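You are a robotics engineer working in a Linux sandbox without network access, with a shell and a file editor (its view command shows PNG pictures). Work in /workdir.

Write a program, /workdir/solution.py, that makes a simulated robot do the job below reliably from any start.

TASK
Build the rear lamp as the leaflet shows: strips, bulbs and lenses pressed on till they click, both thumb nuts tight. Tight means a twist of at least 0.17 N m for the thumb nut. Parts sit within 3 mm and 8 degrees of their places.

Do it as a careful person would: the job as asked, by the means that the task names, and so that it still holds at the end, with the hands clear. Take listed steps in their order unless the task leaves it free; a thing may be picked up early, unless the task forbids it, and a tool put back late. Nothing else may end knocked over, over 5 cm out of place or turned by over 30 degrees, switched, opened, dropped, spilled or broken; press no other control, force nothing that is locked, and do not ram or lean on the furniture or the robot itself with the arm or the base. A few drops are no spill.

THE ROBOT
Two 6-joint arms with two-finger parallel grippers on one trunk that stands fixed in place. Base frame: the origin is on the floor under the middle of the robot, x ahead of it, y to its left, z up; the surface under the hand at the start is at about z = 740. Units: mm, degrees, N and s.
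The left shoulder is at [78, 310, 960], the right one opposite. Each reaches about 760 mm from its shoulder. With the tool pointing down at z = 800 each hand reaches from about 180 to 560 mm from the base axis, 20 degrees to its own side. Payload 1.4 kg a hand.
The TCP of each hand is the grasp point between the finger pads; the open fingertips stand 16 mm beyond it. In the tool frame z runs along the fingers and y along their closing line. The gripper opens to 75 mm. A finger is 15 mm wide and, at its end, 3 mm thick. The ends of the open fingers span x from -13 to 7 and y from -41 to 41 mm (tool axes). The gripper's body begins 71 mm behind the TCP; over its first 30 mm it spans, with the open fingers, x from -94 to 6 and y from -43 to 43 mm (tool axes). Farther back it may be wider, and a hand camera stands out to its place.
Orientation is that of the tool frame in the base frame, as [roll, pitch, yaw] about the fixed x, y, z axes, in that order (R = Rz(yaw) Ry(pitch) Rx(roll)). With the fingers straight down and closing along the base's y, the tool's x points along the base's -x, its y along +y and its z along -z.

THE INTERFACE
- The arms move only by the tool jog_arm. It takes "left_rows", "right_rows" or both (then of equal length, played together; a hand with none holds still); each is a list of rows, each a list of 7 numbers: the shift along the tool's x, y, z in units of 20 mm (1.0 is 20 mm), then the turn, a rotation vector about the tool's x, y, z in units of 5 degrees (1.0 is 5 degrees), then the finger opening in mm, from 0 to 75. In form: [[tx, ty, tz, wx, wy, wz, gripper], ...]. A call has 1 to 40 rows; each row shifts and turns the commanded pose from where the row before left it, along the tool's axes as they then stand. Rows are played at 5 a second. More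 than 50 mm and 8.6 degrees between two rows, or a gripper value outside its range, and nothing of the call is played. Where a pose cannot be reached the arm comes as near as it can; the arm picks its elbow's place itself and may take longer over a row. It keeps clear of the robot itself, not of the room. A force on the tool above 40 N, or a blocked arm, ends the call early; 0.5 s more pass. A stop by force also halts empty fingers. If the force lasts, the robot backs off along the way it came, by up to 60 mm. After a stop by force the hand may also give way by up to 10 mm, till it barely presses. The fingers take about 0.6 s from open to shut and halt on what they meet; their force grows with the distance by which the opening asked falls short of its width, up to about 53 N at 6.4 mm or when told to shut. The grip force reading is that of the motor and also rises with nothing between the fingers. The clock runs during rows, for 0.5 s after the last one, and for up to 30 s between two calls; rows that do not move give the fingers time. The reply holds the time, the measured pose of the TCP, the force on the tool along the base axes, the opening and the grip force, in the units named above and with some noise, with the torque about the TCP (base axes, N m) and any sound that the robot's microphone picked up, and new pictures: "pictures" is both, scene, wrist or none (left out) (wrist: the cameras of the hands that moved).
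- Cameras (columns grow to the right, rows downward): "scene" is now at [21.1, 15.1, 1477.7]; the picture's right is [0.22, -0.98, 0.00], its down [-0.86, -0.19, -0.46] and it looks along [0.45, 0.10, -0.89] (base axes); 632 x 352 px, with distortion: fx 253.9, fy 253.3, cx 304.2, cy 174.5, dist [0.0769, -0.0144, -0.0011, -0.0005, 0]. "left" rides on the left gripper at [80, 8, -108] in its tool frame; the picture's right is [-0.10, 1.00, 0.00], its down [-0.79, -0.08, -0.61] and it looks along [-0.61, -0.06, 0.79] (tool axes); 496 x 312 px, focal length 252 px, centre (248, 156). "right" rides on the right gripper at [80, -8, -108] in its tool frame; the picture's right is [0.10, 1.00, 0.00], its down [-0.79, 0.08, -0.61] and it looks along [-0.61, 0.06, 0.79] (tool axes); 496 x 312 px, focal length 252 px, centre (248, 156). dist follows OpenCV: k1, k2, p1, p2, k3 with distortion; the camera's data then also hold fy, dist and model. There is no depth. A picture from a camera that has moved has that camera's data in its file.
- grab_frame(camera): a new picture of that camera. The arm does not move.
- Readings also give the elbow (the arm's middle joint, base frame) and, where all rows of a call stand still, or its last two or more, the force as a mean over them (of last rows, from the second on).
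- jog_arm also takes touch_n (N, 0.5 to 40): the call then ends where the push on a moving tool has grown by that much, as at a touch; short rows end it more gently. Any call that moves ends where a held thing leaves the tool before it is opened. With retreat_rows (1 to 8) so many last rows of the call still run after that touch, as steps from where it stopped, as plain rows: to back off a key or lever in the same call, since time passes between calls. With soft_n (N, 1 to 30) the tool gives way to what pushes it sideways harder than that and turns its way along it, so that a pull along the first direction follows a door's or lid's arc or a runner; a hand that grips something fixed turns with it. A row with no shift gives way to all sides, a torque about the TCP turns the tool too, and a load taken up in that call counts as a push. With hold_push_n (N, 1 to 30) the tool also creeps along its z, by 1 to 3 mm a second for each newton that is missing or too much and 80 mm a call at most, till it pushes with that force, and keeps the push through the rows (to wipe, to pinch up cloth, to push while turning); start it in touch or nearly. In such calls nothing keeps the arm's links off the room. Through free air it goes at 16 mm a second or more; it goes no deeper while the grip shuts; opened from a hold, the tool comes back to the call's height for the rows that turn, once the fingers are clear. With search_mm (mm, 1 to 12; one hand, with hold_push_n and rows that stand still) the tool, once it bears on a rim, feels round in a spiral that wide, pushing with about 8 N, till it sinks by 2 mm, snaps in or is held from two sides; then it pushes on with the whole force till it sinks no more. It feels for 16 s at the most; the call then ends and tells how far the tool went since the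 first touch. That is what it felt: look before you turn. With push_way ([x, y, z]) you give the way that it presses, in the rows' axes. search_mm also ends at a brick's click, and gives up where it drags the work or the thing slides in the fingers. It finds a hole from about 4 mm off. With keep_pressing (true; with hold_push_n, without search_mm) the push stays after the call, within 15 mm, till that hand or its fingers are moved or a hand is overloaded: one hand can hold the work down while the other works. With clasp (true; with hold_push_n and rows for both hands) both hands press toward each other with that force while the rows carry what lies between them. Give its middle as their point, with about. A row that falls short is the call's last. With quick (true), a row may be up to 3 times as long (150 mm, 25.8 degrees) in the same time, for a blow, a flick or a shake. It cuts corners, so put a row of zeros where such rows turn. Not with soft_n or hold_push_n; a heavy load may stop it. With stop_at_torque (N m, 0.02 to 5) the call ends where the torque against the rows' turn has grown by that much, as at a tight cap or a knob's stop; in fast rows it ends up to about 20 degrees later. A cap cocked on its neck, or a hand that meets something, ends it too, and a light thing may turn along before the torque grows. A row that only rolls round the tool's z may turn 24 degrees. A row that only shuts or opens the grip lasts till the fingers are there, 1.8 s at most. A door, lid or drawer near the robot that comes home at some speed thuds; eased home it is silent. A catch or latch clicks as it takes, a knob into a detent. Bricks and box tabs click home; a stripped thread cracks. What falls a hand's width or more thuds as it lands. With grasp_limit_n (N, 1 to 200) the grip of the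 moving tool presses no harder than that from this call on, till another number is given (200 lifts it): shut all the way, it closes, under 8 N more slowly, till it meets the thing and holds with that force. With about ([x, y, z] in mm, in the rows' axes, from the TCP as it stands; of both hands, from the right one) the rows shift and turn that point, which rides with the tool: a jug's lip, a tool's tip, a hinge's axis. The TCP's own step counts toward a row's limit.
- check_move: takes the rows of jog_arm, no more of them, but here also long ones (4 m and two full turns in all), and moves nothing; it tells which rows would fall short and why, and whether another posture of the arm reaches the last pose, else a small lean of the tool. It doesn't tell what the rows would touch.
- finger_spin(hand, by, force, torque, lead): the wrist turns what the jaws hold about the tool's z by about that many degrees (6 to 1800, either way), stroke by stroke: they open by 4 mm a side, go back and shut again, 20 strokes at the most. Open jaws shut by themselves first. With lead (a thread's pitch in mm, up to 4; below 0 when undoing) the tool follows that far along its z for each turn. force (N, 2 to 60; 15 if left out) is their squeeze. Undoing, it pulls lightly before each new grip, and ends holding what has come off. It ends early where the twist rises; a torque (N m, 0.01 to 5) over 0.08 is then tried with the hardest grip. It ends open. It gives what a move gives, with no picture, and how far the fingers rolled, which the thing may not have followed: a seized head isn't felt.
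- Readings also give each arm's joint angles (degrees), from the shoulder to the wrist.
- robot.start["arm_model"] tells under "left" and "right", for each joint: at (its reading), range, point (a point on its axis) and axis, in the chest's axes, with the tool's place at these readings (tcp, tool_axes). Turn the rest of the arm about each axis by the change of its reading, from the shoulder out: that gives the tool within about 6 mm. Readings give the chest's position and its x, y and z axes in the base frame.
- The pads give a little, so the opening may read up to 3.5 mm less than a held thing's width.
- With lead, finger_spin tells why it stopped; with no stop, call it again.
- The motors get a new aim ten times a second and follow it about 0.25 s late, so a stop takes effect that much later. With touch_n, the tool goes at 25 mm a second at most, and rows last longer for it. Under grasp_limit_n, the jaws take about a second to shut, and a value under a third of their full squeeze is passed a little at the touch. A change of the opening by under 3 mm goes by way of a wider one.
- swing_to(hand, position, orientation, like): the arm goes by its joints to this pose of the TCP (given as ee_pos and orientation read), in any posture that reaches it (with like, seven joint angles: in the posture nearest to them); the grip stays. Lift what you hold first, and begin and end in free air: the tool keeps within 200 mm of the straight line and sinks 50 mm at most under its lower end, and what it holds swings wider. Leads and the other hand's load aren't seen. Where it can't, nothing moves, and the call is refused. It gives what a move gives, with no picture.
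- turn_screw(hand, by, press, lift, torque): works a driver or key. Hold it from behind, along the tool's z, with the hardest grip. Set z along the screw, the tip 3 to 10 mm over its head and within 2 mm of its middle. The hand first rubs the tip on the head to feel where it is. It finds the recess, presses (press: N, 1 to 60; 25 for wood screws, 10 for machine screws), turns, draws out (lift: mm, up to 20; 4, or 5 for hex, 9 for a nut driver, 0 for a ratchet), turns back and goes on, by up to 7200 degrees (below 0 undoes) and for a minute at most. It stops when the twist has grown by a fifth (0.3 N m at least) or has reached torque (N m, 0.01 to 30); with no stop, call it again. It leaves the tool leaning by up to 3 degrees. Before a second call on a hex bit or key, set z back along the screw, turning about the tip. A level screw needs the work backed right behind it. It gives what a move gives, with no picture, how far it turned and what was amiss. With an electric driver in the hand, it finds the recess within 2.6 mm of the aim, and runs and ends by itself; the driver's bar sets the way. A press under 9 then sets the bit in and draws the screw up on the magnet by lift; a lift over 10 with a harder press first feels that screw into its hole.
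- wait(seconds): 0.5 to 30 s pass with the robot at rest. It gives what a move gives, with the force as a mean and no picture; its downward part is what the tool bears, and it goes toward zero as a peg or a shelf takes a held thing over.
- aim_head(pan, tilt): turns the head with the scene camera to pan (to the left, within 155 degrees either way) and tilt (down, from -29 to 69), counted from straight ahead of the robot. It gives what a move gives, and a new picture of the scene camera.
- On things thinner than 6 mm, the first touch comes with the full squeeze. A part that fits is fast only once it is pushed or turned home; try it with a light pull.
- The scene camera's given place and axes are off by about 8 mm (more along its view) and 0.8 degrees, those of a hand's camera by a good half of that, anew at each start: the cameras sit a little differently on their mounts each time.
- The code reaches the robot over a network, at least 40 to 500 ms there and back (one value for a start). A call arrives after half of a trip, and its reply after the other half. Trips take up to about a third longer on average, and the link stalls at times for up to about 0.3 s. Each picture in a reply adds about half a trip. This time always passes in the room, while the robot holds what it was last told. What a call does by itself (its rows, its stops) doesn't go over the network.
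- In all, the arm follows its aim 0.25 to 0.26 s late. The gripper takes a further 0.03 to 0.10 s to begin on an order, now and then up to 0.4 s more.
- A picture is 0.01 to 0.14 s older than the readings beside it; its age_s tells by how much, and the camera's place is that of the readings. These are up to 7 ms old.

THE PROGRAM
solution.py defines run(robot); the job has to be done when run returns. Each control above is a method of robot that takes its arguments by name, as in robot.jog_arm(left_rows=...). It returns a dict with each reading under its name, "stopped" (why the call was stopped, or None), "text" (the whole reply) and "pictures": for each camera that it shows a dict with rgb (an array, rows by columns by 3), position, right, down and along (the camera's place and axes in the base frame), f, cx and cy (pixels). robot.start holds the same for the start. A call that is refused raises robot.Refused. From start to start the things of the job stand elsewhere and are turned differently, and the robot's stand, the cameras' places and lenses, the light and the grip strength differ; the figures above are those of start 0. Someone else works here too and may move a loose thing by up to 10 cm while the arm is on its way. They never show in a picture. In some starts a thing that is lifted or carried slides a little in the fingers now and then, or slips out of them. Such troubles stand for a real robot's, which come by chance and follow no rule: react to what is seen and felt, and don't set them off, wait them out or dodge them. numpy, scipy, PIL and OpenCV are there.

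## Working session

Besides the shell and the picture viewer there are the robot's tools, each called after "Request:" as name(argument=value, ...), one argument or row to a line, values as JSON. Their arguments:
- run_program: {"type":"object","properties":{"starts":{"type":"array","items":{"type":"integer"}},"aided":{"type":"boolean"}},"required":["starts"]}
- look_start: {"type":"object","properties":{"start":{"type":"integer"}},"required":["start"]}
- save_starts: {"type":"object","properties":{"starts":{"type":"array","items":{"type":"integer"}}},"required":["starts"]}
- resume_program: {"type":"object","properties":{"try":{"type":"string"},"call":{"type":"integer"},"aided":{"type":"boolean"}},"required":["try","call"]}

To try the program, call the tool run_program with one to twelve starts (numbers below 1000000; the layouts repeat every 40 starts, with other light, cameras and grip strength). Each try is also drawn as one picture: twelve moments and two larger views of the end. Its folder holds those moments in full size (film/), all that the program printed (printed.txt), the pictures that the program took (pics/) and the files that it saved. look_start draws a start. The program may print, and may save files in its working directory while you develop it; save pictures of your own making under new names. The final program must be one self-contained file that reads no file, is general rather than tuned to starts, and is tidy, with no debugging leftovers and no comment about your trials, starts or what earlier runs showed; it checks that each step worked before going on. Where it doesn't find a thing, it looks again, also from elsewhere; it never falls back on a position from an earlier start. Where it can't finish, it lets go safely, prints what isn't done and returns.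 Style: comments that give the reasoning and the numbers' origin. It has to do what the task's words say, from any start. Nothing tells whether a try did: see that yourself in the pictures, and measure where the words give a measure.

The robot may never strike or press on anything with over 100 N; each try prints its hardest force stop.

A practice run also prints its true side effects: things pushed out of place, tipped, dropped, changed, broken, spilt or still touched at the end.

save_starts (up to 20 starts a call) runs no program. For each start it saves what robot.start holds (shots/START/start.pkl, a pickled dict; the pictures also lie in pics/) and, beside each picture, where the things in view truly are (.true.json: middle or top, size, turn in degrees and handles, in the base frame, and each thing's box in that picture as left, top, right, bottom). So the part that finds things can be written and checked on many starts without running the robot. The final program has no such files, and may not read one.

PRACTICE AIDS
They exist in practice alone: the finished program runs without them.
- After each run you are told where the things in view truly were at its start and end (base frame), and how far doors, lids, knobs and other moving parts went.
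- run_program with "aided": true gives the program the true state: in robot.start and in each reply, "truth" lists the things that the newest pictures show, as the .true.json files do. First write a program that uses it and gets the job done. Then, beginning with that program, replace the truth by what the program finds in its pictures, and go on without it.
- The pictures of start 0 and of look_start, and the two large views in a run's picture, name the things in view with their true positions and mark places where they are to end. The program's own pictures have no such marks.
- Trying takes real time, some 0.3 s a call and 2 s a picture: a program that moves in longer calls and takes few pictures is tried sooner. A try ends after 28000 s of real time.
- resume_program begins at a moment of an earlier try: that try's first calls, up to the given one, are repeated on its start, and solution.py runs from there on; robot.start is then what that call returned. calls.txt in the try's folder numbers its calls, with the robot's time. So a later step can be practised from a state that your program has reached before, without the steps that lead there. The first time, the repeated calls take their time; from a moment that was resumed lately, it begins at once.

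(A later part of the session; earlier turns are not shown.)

```bash
cd /workdir; cat src/65_planning*
```

```text
# ---------------------------------------------------------------- how to hold a part

PINCH = pose((0, 0, 10))        # the spot between the pads that holds a part: 6 mm from their tips
NIP = pose((3, 0, 14))          # the farthest spot that still holds a part which lies on the table


class Kind:
    """How a kind of part is handled.

    It is width wide at the points where it is pinched with squeeze, and top high; the
    fingertips stay above foot. On its way to its seat it is free of everything while it is
    more than clear above it, and it has found its way in once it is lower than caught. There
    it is pushed with up to firm, which is about twice what it takes to make it click.
    A turn by turn degrees hinders its way in as much as a shift by 1 mm.
    """

    def __init__(self, width, points, top, foot, squeeze, clear, caught, firm=6, clicks=False, turn=0., tilt=0):
        self.width, self.points, self.top, self.foot, self.squeeze = width, points, top, foot, squeeze
        self.clear, self.caught, self.firm, self.clicks = clear, caught, firm, clicks
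        self.turn, self.tilt = turn, tilt
        self.open = min(width + 14, 75)

    def hold(self, point, turn, tilt):
        """The tool's pose in the part's frame."""
        T = tool_pose(point, turn, tilt) @ inv(PINCH)
        return raised(T, max(self.foot - put(T, FINGER[2:5])[:, 2].min(), 0))

    def nip(self, short, turn, tilt):
        """A hold at full stretch, short of the part's middle, and as low as the hand's camera allows."""
        T = tool_pose((*(-short * along(turn))[:2], 0), turn, tilt) @ inv(NIP)
        body = gripper_balls(0)
        T = raised(T, 2.5 - (put(T, body[:, :3])[:, 2] - body[:, 3]).min())
        return raised(T, max(self.top - 14 - (T @ NIP)[2, 3], 0))

    def straddle(self, hold):
        """How far the fingers have to draw back till they are clear of the part."""
        return min((self.top + 4 - put(hold, (0, 0, 16))[2]) / max(-hold[2, 2], .1), self.width / 2 + 16)


KINDS = {"strip": Kind(24, [(0, 0, 11.5)], 14, 8, 50, clear=4.5, caught=2.5, firm=9, clicks=True, turn=1.3),
         "cup": Kind(43, [(0, 0, 10.5)], 15, 3, 30, clear=9.6, caught=5.5),
         # From a slanting grip the hand's camera sees the bulb's blade.
         "bulb": Kind(17.3, [(0, 0, 25.5)], 34, 17, 40, clear=10, caught=4, firm=14, clicks=True, turn=5, tilt=30),
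         "lens": Kind(52, [(0, 0, 27)], 40, 6, 45, clear=17, caught=5, firm=11, clicks=True),
         "bezel": Kind(64, [(-37, 0, 8.5), (37, 0, 8.5)], 9, 2.5, 50, clear=37, caught=4, firm=8, turn=.33),
         "nut": Kind(22.5, [(0, 0, 11.5)], 15, 5, 25, clear=8, caught=3, firm=5)}


def backed(T, by):
    """A tool pose drawn back along the fingers."""
    return T @ pose((0, 0, -by))


def alike(part, T):
    """The poses in which a part fits a seat at T. A flat one may lean a little: that lengthens the arm's reach."""
    if part.round:
        return [T @ spin(turn) for turn in range(0, 360, 15)]
    angles = [0] if part.kind == "bulb" else [0, -2.5, 2.5, -5, 5]
    return [T @ spin(turn) @ pose(turn=(angle, 0, 0)) for turn in (0, 180) for angle in angles]


def stretch(points, arm):
    """How far points lie from the middle of an arm's reach."""
    return abs(norm((points - shoulder(arm.sign))[..., :2], axis=-1) - 350)


class Planner:
    """Chooses arm and grip for a part, and a spot to regrip it at if one grip won't do."""

    def __init__(self, world, arms, part, but=()):
        self.world, self.arms, self.part, self.kind = world, arms, part, KINDS[part.kind]
        self.rooms = {arm: Room(world, arm, [part, *but], alone=True) for arm in arms}
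        self.seatings = {}
        self.wide = 75 if part.kind == "strip" else self.kind.open      # the opening for a grip that slides it
        room = self.rooms[arms[0]]
        self.around = room.frames[1:], room.solids[1:]      # all but the table top
        self.neighbours = solids_of(thing for thing in world.loose() if thing not in (part, *but) and thing.kind in KINDS)

    def berth(self, tool, opening):
        """How far the gripper stays from the other loose parts, which a brush may tip or shift."""
        body = gripper_balls(opening)
        return (depth(put(tool, body[:, :3]), *self.neighbours) - body[:, 3]).min(initial=np.inf)

    def effort(self, arm, T, hold, opening, rise, margin=1):
        """How awkward it is to hold the part at T, to raise it, and to draw the fingers back.

        It is inf if that can't be done.
        """
        tool = T @ hold
        poses = [tool, backed(tool, self.kind.straddle(hold)), raised(tool, rise)]
        slack = least = np.inf
        for T in poses:
            slack = min(slack, arm.slack(T))
            if slack < 1.5 + margin:
                return np.inf
        for T in [*poses, arm.near(backed(tool, 50))]:
            least = min(least, self.rooms[arm].clearance(arm.aim(T), opening, empty=True))
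            if least < margin:
                return np.inf
        crowding = max(9 - self.berth(tool, opening), 0) / 4
        return abs(arm.aim(tool)[5]) / 90 + 8 / slack + 1 / np.clip(least, .5, 4) + crowding

    def grips(self):
        """The tool's possible poses in the part's frame."""
        kind = self.kind
        turns = {"strip": (0, 180), "bezel": np.r_[-45:46:15, 135:226:15]}.get(
            self.part.kind, range(0, 360, 15))
        return [kind.hold(point, turn, tilt) for tilt in (0, 10, 20, 30, 40, 47)
                for point in kind.points for turn in turns]

    def distrust(self, arm, hold):
        """A grip counts as worse the more it slants, and the more it is like one that has failed."""
        return abs(180 - lean(hold) - self.kind.tilt) / 20 + sum(
            1 + 3 * (norm(gap(hold, failed)[3:]) < 25) for name, failed in self.part.failures if name == arm.name)

    def holds(self, T):
        """Ways to take the part where it lies at T: (effort, arm, hold), the best first."""
        ways = [(self.effort(arm, T, hold, self.kind.open, 5) + self.distrust(arm, hold), arm, hold)
                for hold in self.grips() for arm in self.arms]
        return sorted((way for way in ways if way[0] < np.inf), key=lambda way: way[0])

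    def placing(self, arm, hold, poses, rise, margin=1):
        """Of several poses, the one that the part is best brought to in this grip: effort, pose."""
        return min(((self.effort(arm, T, hold, self.kind.width + 8, rise, margin) + lean(T) / 2, T) for T in poses),
                   key=lambda way: way[0])

    def seating(self, arm, hold, seat):
        """The effort of bringing the part to its seat in a grip."""
        if 180 - lean(hold) < self.kind.tilt / 2:
            return np.inf
        # For a round part the turn of the grip makes no difference.
        key = arm, round(lean(hold)) if self.part.round else hold.tobytes()
        if key not in self.seatings:
            effort = self.placing(arm, hold, alike(self.part, seat), self.kind.clear + 5)[0]
            self.seatings[key] = effort + abs(180 - lean(hold) - self.kind.tilt) / 20
        return self.seatings[key]

    def direct(self, T, seat, worse=1.3):
        """The best grip that takes the part from T to its seat: (effort, arm, hold).

        None if all are so much worse at the seat than the easiest that it is better to regrip.
        """
        easiest = min(self.seating(arm, hold, seat) for hold in self.grips() for arm in self.arms)
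        ways = [(effort + self.seating(arm, hold, seat), arm, hold) for effort, arm, hold in self.holds(T)
                if self.seating(arm, hold, seat) < easiest + worse]
        return min(ways, key=lambda way: way[0], default=None)

    def leeway(self, T, brink=-15):
        """How far the part, lying at T, is from other things, and from a line brink beyond the table's edge."""
        outline = put(T, skin(self.part))
        edge = (TABLE_HALF - abs(put(inv(self.world.table.T), outline)[:, :2])).min()
        return min(depth(outline, *self.around).min(), edge + brink)

    def spots(self, seat):
        """Free poses on the table, place by place; first where both the part and its seat are handy."""
        places = grid(range(240, 660, 25), range(-400, 750, 25), [TABLE])
        free = depth(places + 3 * UP, *self.around).min(0) - self.kind.width / 2
        here = self.part.pose
        giver, taker = (min(self.arms, key=lambda arm: stretch(T[:3, 3], arm)) for T in (here, seat))
        cost = (np.maximum(stretch(places, giver), stretch(places, taker)) - 2 * np.minimum(free, 45)
                + .1 * norm(places - here[:3, 3], axis=1))
        for place in places[free > 14][cost[free > 14].argsort()]:
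            poses = [pose(place, (0, 0, turn)) for turn in range(0, 360, 15)]
            yield [T for T in poses if self.leeway(T) > 10]

    def relay(self, ways, seat, suits):
        """A grip out of ways, and a pose on the table that it leads to and that suits."""
        for berth in (14, 3):
            tries = 25
            for poses in islice(self.spots(seat), 80):
                for _, arm, hold in ways[:4]:
                    roomy = [T for T in poses if tries > 0 and self.berth(T @ hold, self.kind.open) > berth]
                    efforts = [self.effort(arm, T, hold, self.kind.width + 8, 20) for T in roomy]
                    for i in np.argsort(efforts)[:1 if self.part.round else 4]:
                        if efforts[i] < np.inf and (tries := tries - 1) >= 0 and suits(roomy[i]):
                            return arm, hold, roomy[i]
        raise Trouble(f"no place found to set the {self.part} down")

    def first_grip(self, ways, seat):
        """The arm and the grip, out of ways, to pick the part up with, and whether they lead straight to its seat."""
        way = self.direct(self.part.pose, seat)
        if not way:
            try:
                return *self.relay(ways, seat, lambda T: self.direct(T, seat))[:2], False
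            except Trouble:
                way = self.direct(self.part.pose, seat, np.inf)
        if not way:
            return *self.relay(ways, seat, lambda T: self.direct(T, seat, np.inf))[:2], False
        return *way[1:], True

    def regripping(self, arm, seat):
        """Where an arm is to set the part down for a better grip."""
        ways = [(0, arm, inv(self.part.T))]
        for suits in (lambda T: self.direct(T, seat), lambda T: self.direct(T, seat, np.inf)):
            with suppress(Trouble):
                return self.relay(ways, seat, suits)[2]
        return self.relay(ways, seat, self.holds)[2]

    def slides(self, arm):
        """Grips that are only good for sliding the part: doubt, hold, and the part's pose once they shut.

        A round part is nipped at full stretch. The bezel is taken by any ring, from any side.
        A strip is taken askew; the jaws turn it square to themselves.
        """
        kind, T = self.kind, self.part.pose
        if self.part.kind in ROUND:
            outwards = heading(T[:3, 3] - shoulder(arm.sign)) - heading(T[:3, 0])
            for share, aside, tilt in grid((-.05, .05, .12, .19), (0, -10, 10, -25, 25), range(42, 68, 2)):
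                hold = kind.nip(share * kind.width, outwards + aside, tilt)
                if (hold @ NIP)[2, 3] < kind.top - 2.5 - .1 * kind.top * (kind.top > 20):
                    yield 15 * share + (hold @ NIP)[2, 3] / kind.top, hold, T
            return
        strip = self.part.kind == "strip"
        for u, skew, tilt in grid((0, -20, 20) if strip else (-37, 37, -111, 111),
                                  (0, -20, 20, -40, 40) + (-56, 56) * strip, (0, 10, 20, 30, 40, 47, 52)):
            turned = pose((u, 0, 0), (0, 0, skew)) @ pose((-u, 0, 0))
            for turn in (0, 180):
                hold = turned @ kind.hold((u, 0, kind.points[0][2]), turn, tilt)
                fingers = put(T @ hold, gripper_balls(75)[:, :3])
                if distance(self.part, fingers).min() > 2.5:
                    yield abs(u) / 100 + abs(skew) / 40 + tilt / 40, hold, T @ turned if strip else T

    def drag(self):
        """A way to slide the part to where it can be picked up: arm, hold, the pose in it, the goal. Or None."""
        T, kind = self.part.pose, self.kind
        ways = [(doubt + self.effort(arm, T, hold, self.wide, 3, .5) + self.distrust(arm, hold) / 3, arm, hold, gripped)
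                for arm in self.arms for doubt, hold, gripped in self.slides(arm)]
        shifts = [far * along(way) for far in (10, 30, 60, 90, 130) for way in range(0, 360, 20)]
        tries = 25
        for effort, arm, hold, gripped in sorted(ways, key=lambda way: way[0])[:12]:
            if effort == np.inf or min(self.leeway(T @ step(gap(T, gripped) * i / 4), 20) for i in range(5)) < 0:
                continue
            held = inv(gripped) @ T @ hold
            for shift in sorted(shifts, key=lambda shift: stretch(T[:3, 3] + shift, arm) + .4 * norm(shift)):
                path = [shifted(gripped, shift * share) for share in np.linspace(1, 0, int(norm(shift) / 12) + 2)[:-1]]
                if (all(self.leeway(P, 0) > min(6, self.leeway(gripped, 0) - 1) for P in path)
                        and all(self.effort(arm, P, held, kind.width + 8, 3, .5) < np.inf for P in path)
                        and (tries := tries - 1) > 0 and len(self.holds(path[0])) > self.part.round):
                    return arm, hold, gripped, path[0]
        return None
```

```bash
cd /workdir; cat src/70_handling*
```

```text
# ---------------------------------------------------------------- handling parts

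FLEX = .15      # mm by which a newton bends the arm without showing in its readings


def seen_from(T, frame, sigmas):
    """The covariance of a pose T that errs by these amounts along and about the axes of frame."""
    A = slopes(lambda d: gap(T, frame @ step(d) @ inv(frame) @ T), 6)
    return A @ np.diag(np.square(sigmas)) @ A.T


def sliding(part):
    """The covariance of a held part's sliding by about 1 mm, in all the ways that the pads leave free."""
    return seen_from(part.T, PINCH, [1, .1, 1, .2, 2.5, 1])


class Handling:
    def rest(self, thing, on, T, covariance):
        thing.on, thing.T = on, T
        self.world.filter.fade(thing.slots, np.zeros(6))
        self.world.filter.loosen(thing.slots, covariance)

    def look(self, arm, part, keen=False):
        """Takes in a picture: the lamp, which tells where the hand is, then the part. Returns if the lamp showed.

        A held part may have slid. For a bulb, whose glass is faint, that is only
        believed against a plain ground, which keen vouches for.
        """
        view, world = arm.view(), self.world
        located = world.locate(view)
        for thing in world.mounted("bezel", "lens"):
            if thing is not part:
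                located |= world.observe(view, thing, world.unhidden(view, thing), least=.7)
        if part.on is arm:
            world.filter.loosen(part.slots, .12 ** 2 * sliding(part))
            world.observe(view, part, view.inner, least=.45,
                          moved=4 ** 2 * sliding(part) if keen or part.kind != "bulb" else None)
        elif not (part.on and part.kind == "cup"):      # a cup mirrors the housing, and can't be made out on it
            world.observe(view, part, world.unhidden(view, part), least=.45,
                          moved=None if part.on else np.diag(np.square([4, 4, 1, 1, 1, 4])))
        return located

    def take_turn(self, arm):
        if norm(arm.other.q - arm.other.aim(arm.other.home)) > 10:
            arm.other.travel(arm.other.home)

    def watch(self, arm, part, hold, opening):
        """Looks at a part on the way to it: someone may have moved it, or put something beside it."""
        world, view, before = self.world, arm.view(), part.pose
        seen = part in world.scan(view)
        if part in world.things and not seen:   # from low down only its outline can be judged
            seen = world.observe(view, part, world.unhidden(view, part), least=.45)
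        if part not in world.things or apart(before, part.pose) > 15:
            raise Trouble(f"the {part} isn't where it was")
        if Planner(world, [arm], part).effort(arm, part.pose, hold, opening, 3, -1) == np.inf:
            raise Trouble(f"the fingers have no room at the {part}")
        return seen

    def grasp(self, arm, part, hold, opening, squeeze):
        """Shuts the fingers on a part; hold is the tool's pose in the part's frame."""
        kind, tool = KINDS[part.kind], part.pose @ hold
        part.failures.append((arm.name, hold))      # till it has worked
        self.take_turn(arm)
        looks = [backed(hold, 60), backed(hold, kind.straddle(hold) + 4)]
        if lean(hold) < 148:    # from a slanting hand the camera doesn't look down
            above = tool_pose(tool[:3, 3] + 140 * UP - 50 * along(heading(tool[:3, 2])), heading(tool[:3, 2]), 15)
            looks.insert(0, inv(part.pose) @ above)
        seen = []
        for T in looks:
            (arm.line if T is looks[-1] else arm.travel)(arm.near(part.pose @ T), opening, look=True)
            seen.append(self.watch(arm, part, hold, opening))
        if not any(seen[-2:]):
            part.belief -= 1
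            raise Trouble(f"the {part} doesn't show clearly")
        arm.line(part.pose @ hold, mm=8, still=2)
        trace("at grip", gap(part.pose @ hold, arm.pose))
        if norm(gap(part.pose @ hold, arm.pose)[:3]) > 4:
            raise Trouble(f"the fingers don't get to the {part}")
        arm.play([], 0, still=2, grasp_limit_n=squeeze)
        if abs(arm.opening - kind.width + 1) > 4.5:
            self.world.filter.loosen(part.slots, np.diag([25, 25, 0, 0, 0, 25]))
            raise Trouble(f"the fingers missed the {part}")
        part.failures.pop()

    def carry(self, arm, part, T, hold):
        """Counts a part, which lay at T as the jaws shut, as being in the hand."""
        upright = inv(arm.pose) @ pose((T @ hold @ PINCH)[:3, 3], (0, 0, heading(arm.pose[:3, 1]) - 90))
        T = inv(arm.pose) @ T
        T[1, 3] -= put(T @ hold, PINCH[:3, 3])[1]       # the jaws centre it
        arm.held, part.misses = part, []
        self.rest(part, arm, T, seen_from(T, upright, [1.5, .3, .6, .3, 1, 1.2]))

    def pick(self, arm, part, hold):
        kind = KINDS[part.kind]
        self.grasp(arm, part, hold, kind.open, kind.squeeze)
        self.carry(arm, part, part.pose, hold)
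        tool = raised(arm.pose, 13)     # straight up first: a bulb may stand in the rack
        arm.line(arm.near(tool), mm=7)
        arm.line(arm.near(backed(raised(tool, 10), 12)), mm=12)

    def drag(self, arm, part, hold, gripped, goal):
        """Slides a part along the table, barely lifted. The jaws turn it to the pose gripped as they shut."""
        start = part.pose
        self.grasp(arm, part, hold, Planner(self.world, [arm], part).wide, 25)
        self.carry(arm, part, part.pose @ inv(start) @ gripped, inv(gripped) @ start @ hold)
        goal = shifted(part.pose, (goal - gripped)[:3, 3] * (1, 1, 0))
        arm.line(raised(part.pose, 2) @ inv(part.T))
        arm.line(raised(goal, 2) @ inv(part.T), mm=8)
        arm.line(raised(goal, 5) @ inv(part.T))
        self.land(arm, goal, 5, 5)

    def let_go(self, arm, on, T, sigmas):
        """Opens the fingers a little, so that they brush nothing, and draws them back."""
        part = arm.held
        kind, tool = KINDS[part.kind], arm.pose
        straddle = kind.straddle(inv(part.T))
        arm.play([], kind.width + 8, still=3)
        arm.held = None
        self.rest(part, on, T, np.diag(np.square(sigmas)))
        arm.line(backed(tool, straddle), mm=10)
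        arm.line(arm.near(backed(tool, 50)), look=True)
        self.look(arm, part)

    def height(self, arm, T):
        """How high the held part is above pose T."""
        return arm.held.pose[2, 3] - T[2, 3] + FLEX * arm.push

    def lower(self, arm, T, height, clear, caught, firm):
        """Lowers the held part towards pose T from this height above it, feeling its way.

        The arm is a spring of about 2 N/mm, so short steps keep the push small. It ends at
        a click, or at a push of firm; at a light touch, while the part is higher than caught.
        """
        part, before, lead, friction = arm.held, self.link.caught, np.zeros(3), None
        while height > -8 - firm / 1.5:
            height -= 3
            arm.line(shifted(T, lead + height * UP) @ inv(part.T), mm=1.6, still=3, touching=True)
            trace("lower", height, gap(T, part.pose), arm.push)
            friction = np.clip(arm.push, 0, 4) if friction is None else friction
            if self.link.caught > before or arm.push - friction > (firm if self.height(arm, T) < caught else 4):
                return
            if height > clear:      # friction also leaves the tool a little beside its command
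                lead[:2] = np.clip(lead[:2] + .8 * (T - part.pose)[:2, 3], -2, 2)

    def ease(self, arm):
        """Takes the push off, where the tool is."""
        arm.play([arm.aim(raised(arm.pose, .3))], still=1, touching=True)

    def land(self, arm, T, height, doubt):
        """Stands the held part on the table at T, from this height above it, and lets go."""
        part = arm.held
        self.lower(arm, T, height, 3, 4, 2.5)
        self.ease(arm)
        here = pose((*part.pose[:2, 3], T[2, 3]), (0, 0, heading(part.pose[:3, 0])))
        self.let_go(arm, None, here, [doubt, doubt, .3, .15, .15, 1.5 * doubt])

    def set_down(self, arm, T):
        part = arm.held
        arm.travel(raised(T, 20) @ inv(part.T), look=True)
        self.look(arm, part)
        arm.line(raised(T, 7) @ inv(part.T), mm=8)
        self.land(arm, T, 7, 2)

    def blade_views(self, arm):
        """Tool poses from which the camera sees a held bulb's blade against the bare, dark deck."""
        deck = put(self.world.housing.T, (0, FRAMES[0][1] + 7, DECK))
        blade = put(arm.held.T, (0, 0, 5))
        ray = (blade - arm.mount[:3, 3]) / norm(blade - arm.mount[:3, 3])
        room, views = Room(self.world, arm, alone=True), []
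        for behind, yaw, tilt in grid((30, 45, 65, 90), range(0, 360, 30), (0, 15, 30, 45)):
            T = tool_pose((0, 0, 0), yaw, tilt)
            T = shifted(T, deck - put(T, blade + behind * ray))
            if arm.slack(T) > 4 and room.clearance(arm.aim(T)) > 8:
                views.append((behind / 30 + abs(arm.aim(T)[5]) / 60 + tilt / 30, yaw, T))
        views.sort(key=lambda view: view[0])
        return list({yaw: next(T for _, other, T in views if other == yaw) for _, yaw, _ in views}.values())

    def find_blade(self, arm):
        """Finds which way the blade of the held bulb points. Returns whether that worked."""
        world, bulb = self.world, arm.held
        shape = SHAPES["bladed", bulb.colour]
        for T in self.blade_views(arm)[:4]:
            arm.travel(T, look=True)
            self.look(arm, bulb, keen=True)
            view = arm.view()
            world.filter.loosen(bulb.slots, np.diag([.1, .1, .1, .3, .3, 25]))
            M, slots, A = world.link(view, bulb)
            fits = {}
            for turn in range(-90, 90, 10):
                R = np.kron(np.eye(2), rot((0, 0, turn)))
                N, prior = M @ spin(turn), R.T @ world.filter.spread(slots, A) @ R
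                fits[turn] = view.fit(shape, N, prior, view.inner, least=3,
                                      start=view.sweep(shape, N, prior, view.inner)[0])
            shares = [fit[2] for fit in fits.values()]
            turn = max(fits, key=lambda turn: fits[turn][2])
            trace("blade", turn, np.array(shares), fits[turn][0])
            if max(shares) > max(np.median(shares) + .1, .5):
                turn += fits[turn][0][5]
                bulb.T, bulb.round, bulb.shape = bulb.T @ spin(turn), False, shape
                world.filter.turn(bulb.slots, spin(turn))
                world.observe(view, bulb, view.inner)
                bulb.shape = SHAPES["bulb", bulb.colour]
                return True
            world.filter.loosen(bulb.slots, 2 ** 2 * sliding(bulb))
        return False

    def next_try(self, arm, T):
        """Where near pose T the held part most likely goes in, given where it hasn't.

        Pictures leave its place in doubt by about 2 mm along the camera's view and 1.2 mm
        otherwise; the chamfers make up for a good 1 mm.
        """
        part = arm.held
        turn = KINDS[part.kind].turn
        axes = pose(T[:3, 3], (0, 0, heading(arm.pose[:3, 1]) - 90))
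        offsets = grid(np.arange(-16, 17), np.arange(-10, 11), np.arange(-12, 13) if turn else [0]) * .4
        odds = -.5 * ((offsets / (2, 1.2, 1.2)) ** 2).sum(1)
        for weight, tool in part.misses:
            P = self.world.housing.T @ tool @ part.T
            miss = [*put(inv(axes), P[:3, 3])[:2], turn and wrap(heading(P[:3, 0]) - heading(T[:3, 0]), 180) / turn]
            odds -= weight * np.exp(-.5 * ((offsets - miss) ** 2).sum(1))
        x, y, twist = offsets[odds.argmax()]
        trace("try", x, y, twist * turn)
        return shifted(T, axes[:3, :3] @ (x, y, 0)) @ spin(twist * turn)

    def regrip(self, arm, higher):
        part, T = arm.held, arm.held.pose
        self.ease(arm)
        arm.play([], KINDS[part.kind].width + 6, still=2, touching=True)
        arm.line(raised(arm.pose, higher), touching=True)
        arm.play([], 0, still=2, touching=True)
        part.T = inv(arm.pose) @ T

    def press(self, arm, T):
        """Lowers the held part into a seat at T. Returns whether it went down, and whether it is fast there."""
        part, before = arm.held, self.link.caught
        kind = KINDS[part.kind]
        self.lower(arm, T, kind.clear + 7, kind.clear, kind.caught, kind.firm)
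        tips = put(inv(T) @ arm.pose, (0, 0, 16))[2] + FLEX * arm.push
        if part.kind == "strip" and self.link.caught <= before and tips < 7.5:
            self.regrip(arm, 3.5)       # the fingertips may stand on the frame
            self.lower(arm, T, part.pose[2, 3] - T[2, 3] + 3, np.inf, np.inf, kind.firm)
        clicked = self.link.caught > before and self.height(arm, T) < kind.caught + 3
        down = self.height(arm, T) < kind.caught and apart(part.pose, T) < 5
        return down or clicked, clicked if kind.clicks else down

    def insert(self, arm, seat):
        """Tries the held part in its seat, given in the housing's frame, and lets go of it if it is fast.

        Sliding it round in search of the way in would drag the housing along, so it is lifted
        between tries. Returns whether it went all the way down.
        """
        part, housing = arm.held, self.world.housing
        kind = KINDS[part.kind]
        part.misses = [(weight * .4, tool) for weight, tool in part.misses]     # a new look is worth more
        for higher in (22, 60, 110):
            arm.travel(arm.near(raised(housing.T @ seat, max(kind.clear, 20) + higher) @ inv(part.T)), look=True)
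            if self.look(arm, part):
                break
        else:
            raise Trouble("the housing can't be made out")
        if higher > 22:
            arm.travel(arm.near(raised(housing.T @ seat, max(kind.clear, 20) + 22) @ inv(part.T)), look=True)
            self.look(arm, part)
        arm.line(raised(housing.T @ seat, kind.clear + 8) @ inv(part.T), mm=10, look=True)
        self.look(arm, part)
        compare(self, part, seat)
        for _ in range(5):
            T = self.next_try(arm, housing.T @ seat)
            arm.line(raised(T, kind.clear + 7) @ inv(part.T))
            down, fast = self.press(arm, T)
            trace("pressed", down, fast, self.height(arm, T))
            height = self.height(arm, T)
            part.misses += [(3, inv(housing.T) @ arm.pose)] * (not down)
            self.ease(arm)
            # Pushing may shift the housing, and the part in the fingers.
            self.world.filter.loosen(housing.slots, np.diag(np.square([.4, .4, 0, 0, 0, .12])))
            if fast:
                self.let_go(arm, housing, pose(seat[:3, 3], (0, 0, heading(seat[:3, 0]))), [.5, .5, .3, .3, .3, .3])
                trace("seated", gap(seat, part.T))
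                return True
            self.world.filter.loosen(part.slots, seen_from(part.T, PINCH, [.4, .05, .4, .1, 1.2, .5]))
            arm.line(raised(arm.pose, kind.clear + 7 - height), mm=4, touching=True)
            if down:
                return True
        return False

    def tap(self, part, count):
        """Presses a mounted part home with the shut fingertips. Returns whether it stayed in as they left.

        Each count has another spot and depth; the deepest press comes to about 15 N.
        """
        spot = (*(6 * (part.kind == "lens") * along(137 * count))[:2], KINDS[part.kind].top)
        planner = Planner(self.world, self.arms, part)
        holds = [(backed(tool_pose(spot, turn, tilt), 16), tilt) for turn in range(0, 360, 30) for tilt in (0, 10, 20, 35)]
        effort, arm, hold = min(((planner.effort(arm, part.pose, hold, 0, 14) + tilt / 10, arm, hold)
                                 for hold, tilt in holds for arm in self.arms), key=lambda way: way[0])
        if effort == np.inf:
            raise Trouble(f"no hand can press the {part}")
        self.take_turn(arm)
        arm.travel(raised(part.pose @ hold, 14), 0, look=True)
        self.look(arm, part)
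        T = part.pose @ hold
        arm.line(raised(T, -(5, 8)[count % 2]), mm=8, still=2, touching=True)
        caught, push = self.link.caught, arm.push
        arm.line(raised(T, 14), mm=30, still=2, touching=True)
        trace("tapped", str(part), part.T[0, 3], push, self.link.caught - caught, self.popped())
        return self.link.caught >= caught

    def uncover(self, part):
        """Gets a part that no grip can lift within reach: by sliding it, or by clearing away what is in the way."""
        world = self.world
        way = Planner(world, self.arms, part).drag()
        if way:
            trace("plan", str(part), way[0].name, "drag", 180 - lean(way[1]), part.pose[:3, 3], way[3][:3, 3])
            return self.drag(way[0], part, *way[1:])
        others = [thing for thing in world.loose() if thing is not part and thing.kind in KINDS]
        others = sorted(others, key=lambda thing: distance(thing, part.pose[None, :3, 3])[0])[:5]
        for count in range(1, len(others) + 1):
            planner = Planner(world, self.arms, part, others[:count])
            if planner.holds(part.pose) or planner.drag():
                other = others[count - 1]
                planner = Planner(world, self.arms, other)
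                arm, hold, T = planner.relay(planner.holds(other.pose), world.housing.T,
                                             lambda T: apart(T, part.pose) > 200)
                trace("plan", str(other), arm.name, "aside", other.pose[:3, 3], T[:3, 3])
                self.pick(arm, other, hold)
                return self.set_down(arm, T)
        raise Trouble(f"the {part} is out of the hands' reach")

    def bring(self, part, seat):
        """Gets a part into a hand that can take it to its seat; returns the arm and the seat's best turn."""
        world = self.world
        for _ in range(8):
            goal, direct = world.housing.T @ seat, True
            if not part.on:
                planner = Planner(world, self.arms, part)
                ways = planner.holds(part.pose)
                if not ways:
                    self.uncover(part)
                    continue
                arm, hold, direct = planner.first_grip(ways, goal)
                trace("plan", str(part), arm.name, "direct" if direct else "relay", 180 - lean(hold), part.pose[:3, 3])
                self.pick(arm, part, hold)
            arm = part.on
            if direct and part.kind == "bulb" and not self.find_blade(arm):
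                part.failures.append((arm.name, inv(part.T)))
                raise Trouble("the bulb's blade can't be made out")
            planner, goal = Planner(world, self.arms, part), world.housing.T @ seat
            effort, T = planner.placing(arm, inv(part.T), alike(part, goal), planner.kind.clear + 5, -1)
            if direct and effort < np.inf:
                return arm, inv(world.housing.T) @ T
            self.set_down(arm, planner.regripping(arm, goal))
        raise Trouble(f"no grip on the {part} suits its seat")
```

```bash
cd /workdir; cat src/50_world* src/55_room*
```

```text
def well_seen(camera, places, reach):
    """Whether places lie within reach of a camera, and more than 36 degrees below it."""
    ray = camera[:3, 3] - places
    return (norm(ray, axis=-1) < reach) & (ray[..., 2] > .6 * norm(ray, axis=-1))


def distance(thing, points, filled=False):
    """How far points are from a thing; filled counts its bores as solid."""
    solids = np.array(thing.shape.solids)
    solids[:, 7] -= 1e3 * filled
    return depth(points, np.tile(thing.pose, (len(solids), 1, 1)), solids).min(0)


def overlap(a, b):
    """Whether two things would take up the same room. A bulb may stand in the bezel or the rack."""
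    if {a.kind, b.kind} == {"rack", "bulb"} and abs(a.pose[2, 3] - b.pose[2, 3]) > 3:
        return False
    for one, other in ((a, b), (b, a)):
        points = put(other.pose, np.vstack([skin(other), np.zeros(3)]))
        points[:, 2] = one.pose[2, 3] + 3
        if distance(one, points, one.kind != "bezel").min() < -2.5:
            return True
    return False


def hides(other, thing):
    """Whether one thing may hide another. Parts stand out over the bezel; a lens covers what is in it."""
    if other.kind == "bezel" and (thing.kind == "bulb" or other.on and thing.kind in ("lens", "nut")):
        return False
    return other is not thing.on and not (thing.kind == "lens" and apart(other.pose, thing.pose) < 8)


class World:
    """The things on the table, and how pictures correct them."""
    STANDING = np.array([15, 15, .3, .15, .15, 6])     # a thing just found: it stands on the table

    def __init__(self):
        self.filter = Filter()
        self.things = []
        self.table = self.leaflet = self.housing = None
        self.last_seen = {}     # where a part of each sort went missing

    def add(self, kind, colour, T):
        thing = Thing(kind, colour, T)
        self.filter.add(thing, self.STANDING)
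        self.things.append(thing)
        return thing

    def develop(self, view, eye):
        """Works out a new picture's colour classes."""
        view.eye = eye
        if self.table:
            patches = [put(self.table.T, grid((x, x + 100), (y, y + 100), [0]) * .97)
                       for x in range(-650, 650, 100) for y in range(-350, 350, 100)]
        else:       # most of what lies in front of the left arm is table
            patches = [grid((220, 550), (-100, 600), [TABLE])]
        bare = np.zeros_like(view.free)
        view.paint(bare, [put(inv(eye.camera(view)), patch) for patch in patches], 1, 0)
        eye.tone = view.find_tints(bare * self.unhidden(view, None, [self.leaflet]) > 0, eye.tone)

    def unhidden(self, view, thing, others=None):
        """The pixels that neither the gripper nor another thing takes up."""
        free = view.free.copy()
        camera = inv(view.eye.camera(view))
        for other in self.things if others is None else others:
            if other and other is not thing and (not thing or hides(other, thing)):
                view.paint(free, [put(camera @ other.pose, lump) for lump in other.shape.lumps], 0, 1)
        free[:2] = free[-2:] = free[:, :2] = free[:, -2:] = 0
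        return free

    def search(self, view, shape, T, radius, spacing, turns, free):
        """Where near pose T the colours fit a shape best: score, pose. Round shapes have no turns."""
        steps = np.arange(-(radius // spacing), radius // spacing + 1) * spacing
        shifts = grid(steps, steps, [0])
        shifts = shifts[norm(shifts, axis=1) <= radius]
        yaws = [None] if turns is None else [np.full(len(shifts), heading(T[:3, 0]) + turn) for turn in turns]
        scores = np.array([view.match(shape, view.eye.camera(view), T[:3, 3] + shifts, yaw, free) for yaw in yaws])
        turns = np.array([0] if turns is None else turns)
        near = abs(turns - turns[scores.max(1).argmax()]) < 20
        turn, shift = np.nonzero((scores > scores.max() - .02) & near[:, None])     # the middle of the peak
        return scores.max(), shifted(T, shifts[shift].mean(0)) @ spin(turns[turn].mean())

    def link(self, view, thing):
        """A thing's pose in the camera's frame, the unknowns it depends on, and how it does."""
        eye = view.eye
        if thing.on is eye:
            return inv(eye.mount) @ thing.T, thing.slots, np.eye(6)
        T = thing.pose
        M = inv(eye.camera(view)) @ T
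        slots = [eye.slots, thing.slots]
        A = [slopes(lambda d: gap(M, inv(eye.camera(view, d)) @ T), len(eye.slots)), np.eye(6)]
        if thing.on is self.housing:
            slots.append(self.housing.slots)
            A.append(slopes(lambda d: gap(thing.T, step(d) @ thing.T), 6))
        return M, np.concatenate(slots), np.hstack(A)

    def doubt(self, view, thing):
        """By how much a thing may lie off where a picture is expected to show it."""
        return np.sqrt(np.diag(self.filter.spread(*self.link(view, thing)[1:])))

    def measure(self, view, thing, M, prior, free, start):
        """Fits a thing's outline: the step to it, its covariance, and the share found (0 if it can't be)."""
        x, near = np.zeros(6), prior
        if start is not None:
            x = gap(thing.pose, start)
            near = np.linalg.inv(np.linalg.inv(prior) + np.diag([.1, .1, .1, 0, 0, .2]))
        further, rest = view.sweep(thing.shape, M @ step(x), near, free)
        reaches = [*np.round(np.clip(2.5 * rest, 3, 14) * .68 ** np.arange(5)).clip(2), 2]
        x, posterior, share, count = view.fit(thing.shape, M, prior, free, reaches, start=x + further,
                                              worth=60 if thing.kind in ("housing", "bezel") else 20)
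        surprise = np.sqrt(x @ np.linalg.solve(prior, x))
        trace("observe", view, thing, x, share, count, surprise)
        return x, posterior, share * (surprise < 7)

    def observe(self, view, thing, free, start=None, least=.55, moved=None):
        """Corrects the filter by a thing's outline, if at least this share of it is found.

        start is a pose near which the colours have shown it. moved is the covariance of a move
        that it may have made; that is only believed if the outline fits clearly better so.
        """
        M, slots, A = self.link(view, thing)
        prior = self.filter.spread(slots, A) + np.diag(np.square([.1, .1, .1, .05, .05, .05]))
        x, posterior, share = self.measure(view, thing, M, prior, free, start)
        if moved is not None and share < .7:
            other = self.measure(view, thing, M, prior + moved, free, start)
            if other[2] > max(share + .25, .65):
                (x, posterior, share), prior = other, prior + moved
                self.filter.loosen(thing.slots, moved)
        if share >= least:
            self.filter.update(slots, A, prior, x, posterior)
        return share >= least

    def recognise(self, view, kind, colour, T, radius, swing, free, strict=1.):
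        """Looks for a part near pose T by its colours, then by its outline.

        Returns the pose if both fit well enough, else None, and the colours' share of enough.
        """
        shape, (tints, edges) = SHAPES[kind, colour], EVIDENT[kind, colour][1:]
        turns = None if kind in ROUND else np.arange(-swing, swing + 1, 1.5)
        score, T = self.search(view, shape, T, radius, 1.5, turns, free)
        if score < strict * tints:
            return None, score / tints
        M, prior = inv(view.eye.camera(view)) @ T, np.diag(np.square([3, 3, 2, .3, .3, 2]))
        x, _, share, _ = view.fit(shape, M, prior, free, (4, 3, 2, 2), start=view.sweep(shape, M, prior, free)[0])
        trace("recognise", kind, colour, T[:2, 3], score, share)
        return T @ step(x) if share > strict * edges else None, score / tints

    def shown(self, view, shape, T, free):
        """The share of a shape that a picture shows, from near enough and steeply enough above."""
        camera = view.eye.camera(view)
        at = view.pixels(put(inv(camera) @ T, np.vstack([points for points, _ in shape.probes])))
        return (view.sample(free, at) > 0).mean() * well_seen(camera, T[:3, 3], view.eye.RANGE)

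    def verify(self, view, thing):
        """Checks that a loose thing is where it was; one that is plainly gone is forgotten."""
        free = self.unhidden(view, thing)
        shown = self.shown(view, thing.shape, thing.T, free)
        if shown < .3:
            return False
        doubt = self.doubt(view, thing)
        T, score = self.recognise(view, thing.kind, thing.colour, thing.T, min(3 * doubt[:2].max() + 3, 30),
                                  1.5 * round(min(2 * doubt[5], 9)), free, .85)
        found = T is not None and self.observe(view, thing, free, T, least=.4)
        if found:
            thing.belief = min(thing.belief + 1, 4)
        elif shown > .6 or score < .4:
            thing.belief -= 4 if score < .6 and thing.kind != "rack" else .5    # the rack is table-coloured
        if thing.belief <= 0:
            trace("forget", str(thing), thing.T[:2, 3], shown, score)
            self.lose(thing)
        return found

    def lose(self, thing):
        self.things.remove(thing)
        self.last_seen[thing.kind, thing.colour] = (*thing.pose[:2, 3], TABLE)

    def loose(self):
        return [thing for thing in self.things if (thing.kind, thing.colour) in EVIDENT and not thing.on]

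    def mounted(self, *kinds):
        return [thing for thing in self.things if thing.on is self.housing and thing.kind in kinds]

    def count(self, kind, colour):
        return sum((thing.kind, thing.colour) == (kind, colour) for thing in self.things)

    def discover(self, view, kind, colour):
        """Finds more parts of one sort. Each takes the place of smaller ones, as they may be bits of it."""
        shape, camera, sorts = SHAPES[kind, colour], view.eye.camera(view), list(EVIDENT)
        smaller = [thing for thing in self.loose() if sorts.index((thing.kind, thing.colour)) > sorts.index((kind, colour))]
        free = self.unhidden(view, None, [thing for thing in self.things if thing not in smaller
                                          and (thing.kind, kind) != ("bezel", "bulb")])
        spacing = 3 if kind in ROUND else 6
        places = put(self.table.T, grid(*(np.arange(-half, half, spacing) for half in TABLE_HALF), [0]))
        places = places[well_seen(camera, places, view.eye.RANGE)]
        # Only where a few of a shape's own points show the right colours is the whole of it tried.
        points, weights = shape.probes[0]
        tint = free * sum(weight * view.tints[name] for name, weight in weights.items())
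        tint = cv2.dilate(tint, np.ones((9, 9))) if kind == "cup" else tint
        places = places[view.sample(tint, view.pixels(put(inv(camera), places + points[:, 2].mean() * UP))) > .3]
        for rack in self.things:
            if (rack.kind, kind) == ("rack", "bulb"):
                places[:, 2] += 6 * (distance(rack, places + 3 * UP) < 0)
        yaws = [0] if kind in ROUND else np.arange(0, 180, 10 if kind == "strip" else 5)
        scores = np.array([view.match(shape, camera, places, None if kind in ROUND else np.full(len(places), yaw), free)
                           for yaw in yaws]) if len(places) else np.zeros((1, 0))
        best = scores.max(0)
        while best.max(initial=0) > .8 * EVIDENT[kind, colour][1]:
            guess = Thing(kind, colour, pose(places[best.argmax()], (0, 0, yaws[scores[:, best.argmax()].argmax()])))
            best[distance(guess, places + 3 * UP, True) < (9 if kind in ROUND else 30)] = 0
            if self.shown(view, shape, guess.T, free) < .65:
                continue
            guess.T = self.recognise(view, kind, colour, guess.T, 6, 7.5, free)[0]
            if guess.T is None:
                continue
            in_the_way = [thing for thing in self.things if thing is not self.table and overlap(thing, guess)]
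            if all(thing in smaller for thing in in_the_way):
                self.things = [thing for thing in self.things if thing not in in_the_way]
                thing = self.add(kind, colour, pose((*guess.T[:2, 3], round((guess.T[2, 3] - TABLE) / 6) * 6 + TABLE),
                                                    (0, 0, heading(guess.T[:3, 0]))))
                thing.belief = 1
                self.observe(view, thing, free, least=.4)
                trace("discover", str(thing), thing.T[:3, 3], [str(t) for t in in_the_way])

    def locate(self, view):
        """Takes in the housing; if it isn't where it was, it is sought within 11 cm."""
        housing = self.housing
        free = self.unhidden(view, housing)
        if self.observe(view, housing, free):
            return True
        free = self.unhidden(view, housing, [thing for thing in self.things if thing.on is not housing])
        if self.shown(view, housing.shape, housing.T, free) < .25:
            return False
        # In a posture unlike those so far, the arm may be farther off than the filter allows for.
        before = self.filter.P.copy()
        self.filter.loosen(view.eye.slots, np.diag(np.square(view.eye.ASTRAY)))
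        self.filter.loosen(housing.slots, np.diag(np.square([2, 2, 0, 0, 0, .5])))
        if self.observe(view, housing, self.unhidden(view, housing), least=.62):
            return True
        self.filter.P = before
        score, T = self.search(view, housing.shape, housing.T, 110, 6, range(-30, 31, 5), free)
        score, T = self.search(view, housing.shape, T, 8, 2, range(-4, 5), free)
        before, housing.T = housing.T, T
        M, prior = self.link(view, housing)[0], np.diag(np.square([4, 4, 2, .3, .3, 2]))
        free = self.unhidden(view, housing)
        x, _, share, count = view.fit(housing.shape, M, prior, free, (5, 3, 2, 2), 60,
                                      start=view.sweep(housing.shape, M, prior, free)[0])
        trace("relocate", score, share, count, gap(before, T @ step(x)))
        if score < .5 or share < .75 or count < 40:
            housing.T = before
            return False
        housing.T = pose((*(T @ step(x))[:2, 3], before[2, 3]), (0, 0, heading((T @ step(x))[:3, 0])))
        self.filter.loosen(housing.slots, np.diag(np.square([4, 4, 0, 0, 0, 2])))
        return self.observe(view, housing, free)

    def scan(self, view, thorough=False):
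        """Takes in all that a picture shows of the housing and the loose things; returns those seen."""
        self.locate(view)
        seen = [thing for thing in sorted(self.loose(), key=lambda thing: -thing.belief) if self.verify(view, thing)]
        for (kind, colour), (number, _, _) in EVIDENT.items():
            if thorough or self.count(kind, colour) < number:
                self.discover(view, kind, colour)
        return seen


# ---------------------------------------------------------------- keeping clear

def depth(points, frames, solids):
    """Distance from each point to each solid, which stands in its own frame: (solid, point)."""
    local = (points - frames[:, None, :3, 3]) @ frames[:, :3, :3] - solids[:, None, :3]
    out = abs(local) - solids[:, None, 3:6]
    flat = norm(np.maximum(out[..., :2], 0), axis=2) + np.minimum(out[..., :2].max(2), 0)
    side = np.maximum(flat - solids[:, 6:7], solids[:, 7:8] - flat)
    return np.hypot(np.maximum(side, 0), np.maximum(out[..., 2], 0)) + np.minimum(np.maximum(side, out[..., 2]), 0)


def balls(points, radius):
    return np.c_[points, np.full(len(points), radius)]


@lru_cache
def gripper_balls(opening):
    """Balls that cover the fingers, the gripper's body, the wrist and the camera (tool frame)."""
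    finger = []
    for z, far, thickness in ((16, -4.4, 2.6), (9, -10.6, 3.8), (1.5, -17.3, 5.1), (-12, -29.6, 7.4),
                              (-25, -41.5, 13), (-40, -52, 19)):
        finger += [(x, opening / 2 + y, z) for x in (6.5, 0, far / 2) for y in (0, thickness)]
        finger.append((far, opening / 2 + 1, z))
    side = np.vstack([balls(finger, 0), balls(grid((-48, -27, -6), [opening / 2 + 13], [-64]), 16),
                      balls(grid((-78, -44, -10), (12, 36), [-87]), 20)])
    return np.vstack([side, side * (1, -1, 1, 1), balls([(-44, 0, -120), (-44, 0, -160)], 40),
                      balls([(25, 0, -104), (55, 0, -112)], 16), balls(grid([87], (-18, 0, 18), [-118]), 12),
                      balls(grid([70], (-12, 12), [-124]), 18)])


def link_balls(frames):
    """Balls that cover forearm and upper arm."""
    shoulder_joint, elbow, wrist, centre = (f[:3, 3] for f in frames[:4])
    return balls([centre, *np.linspace(wrist, elbow, 6), *np.linspace(elbow, shoulder_joint, 6)[1:3]], 52)


def guard_room(sign, q):
    """How far the robot is from refusing these joint readings for being too near to itself.

    It keeps balls around hand and forearm off its plate and the arm's foot. Their sizes are
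    fitted to the answers of check_move. The fit errs by up to 9 mm, so the last 10 count half.
    """
    frames = chain(sign, q)
    hand = np.array([(-14, 28, -31, 43), (-14, -28, -31, 43), (-57, 42, -81, 47), (-57, -42, -81, 47),
                     (80, 0, -137, 24), (-51, 0, -134, 41)], float)
    points = np.vstack([put(frames[4], hand[:, :3]), link_balls(frames)[:7, :3]])
    solids = np.array([solid(825, 867, (148, 419)), solid(880, 1001, radius=47, at=shoulder(sign)[:2])])
    plate, foot = depth(points, np.tile(np.eye(4), (2, 1, 1)), solids) - [*hand[:, 3], 67, *[32] * 6]
    least = min(plate.min(), foot[:len(hand)].min())
    return max(least / 2, least - 5)


def skin(thing):
    """Points on a thing's outside, in its own frame."""
    return np.vstack([circle(radius, z + h * side, 8, (x, y)) if radius else
                      grid(x + a * np.linspace(-1, 1, 5), (y - b, y + b), [z + h * side])
                      for x, y, z, a, b, h, radius, _ in thing.shape.solids for side in (-1, 1)])


def solids_of(things):
    """The solids of some things and their frames, as depth() takes them."""
    placed = [(thing.pose, s) for thing in things for s in thing.shape.solids]
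    return np.reshape([frame for frame, _ in placed], (-1, 4, 4)), np.reshape([s for _, s in placed], (-1, 8))


class Room:
    """The obstacles for one arm, as things stand."""

    def __init__(self, world, arm, but=(), alone=False):
        self.arm = arm
        placed = [(thing.pose, s) for thing in sorted(world.things, key=lambda t: t is not world.table)
                  if thing.on is not arm and thing not in but for s in thing.shape.solids]
        placed.append((np.eye(4), solid(TABLE + 60, 867, (110, 300))))      # what bears the plate
        placed.append((np.eye(4), solid(TABLE, 1500, radius=60)))       # the head's mast
        for x, y, z, r in arm.other.balls(arm.other.aim(arm.other.home) if alone else arm.other.q):
            if r > 20:
                placed.append((np.eye(4), solid(z - r, z + r, radius=r + 10, at=(x, y))))
        self.frames, self.solids = (np.array(column) for column in zip(*placed))
        self.foot = np.eye(4)[None], np.array([solid(TABLE, 1010, radius=62, at=shoulder(arm.sign)[:2])])
        self.plate = np.eye(4)[None], np.array([solid(825, 890, PLATE.max(0)[:2])])

    def clearance(self, q, opening=None, empty=False):
        """The least distance from the arm at these joint readings, with its load, to anything."""
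        body = self.arm.balls(q, opening, empty)
        hand, thin = body[9:], body[body[:, 3] == 0]    # the robot's own guard knows nothing of a load
        return min((depth(body[:, :3], self.frames, self.solids) - body[:, 3]).min(),
                   (depth(hand[:, :3], *self.foot) - hand[:, 3]).min(),
                   depth(thin[:, :3], *self.plate).min(), guard_room(self.arm.sign, q))

    def lifted(self, T, height, pull):
        """Joint readings for a pose raised to a height, and drawn in by pull or as far as need be."""
        inwards = along(heading(shoulder(self.arm.sign) - T[:3, 3]))
        return self.arm.aim(self.arm.near(shifted(T, inwards * pull + UP * max(height - T[2, 3], 0))))

    def route(self, goal, opening, margin=18):
        """Joint readings that lead to the goal: straight if that is clear, else over the top."""
        arm, best = self.arm, (-np.inf, None)
        start = arm.q
        margin = min(margin, *(self.clearance(q, opening) - 2 for q in (start, goal)))
        detours = [None] + [(h, pull) for pull in (0, 70, -70, 160) for h in (830, 860, 900, 950, 1020, 1100)]
        for detour in detours:
            vias = [self.lifted(arm.true(q), *detour) for q in (start, goal)] if detour else []
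            stops = [start, *vias, goal]
            path = [q for a, b in zip(stops, stops[1:]) for q in between(arm.sign, a, b, 15, 5)]
            least = np.inf
            for q in path:
                least = min(least, self.clearance(q, opening))
                if least < best[0]:
                    break
            if least >= margin:
                return stops[1:]
            best = max(best, (least, stops[1:]), key=lambda b: b[0])
        if best[0] < min(margin, 4):
            raise Trouble("no clear way for the arm")
        return best[1]
```

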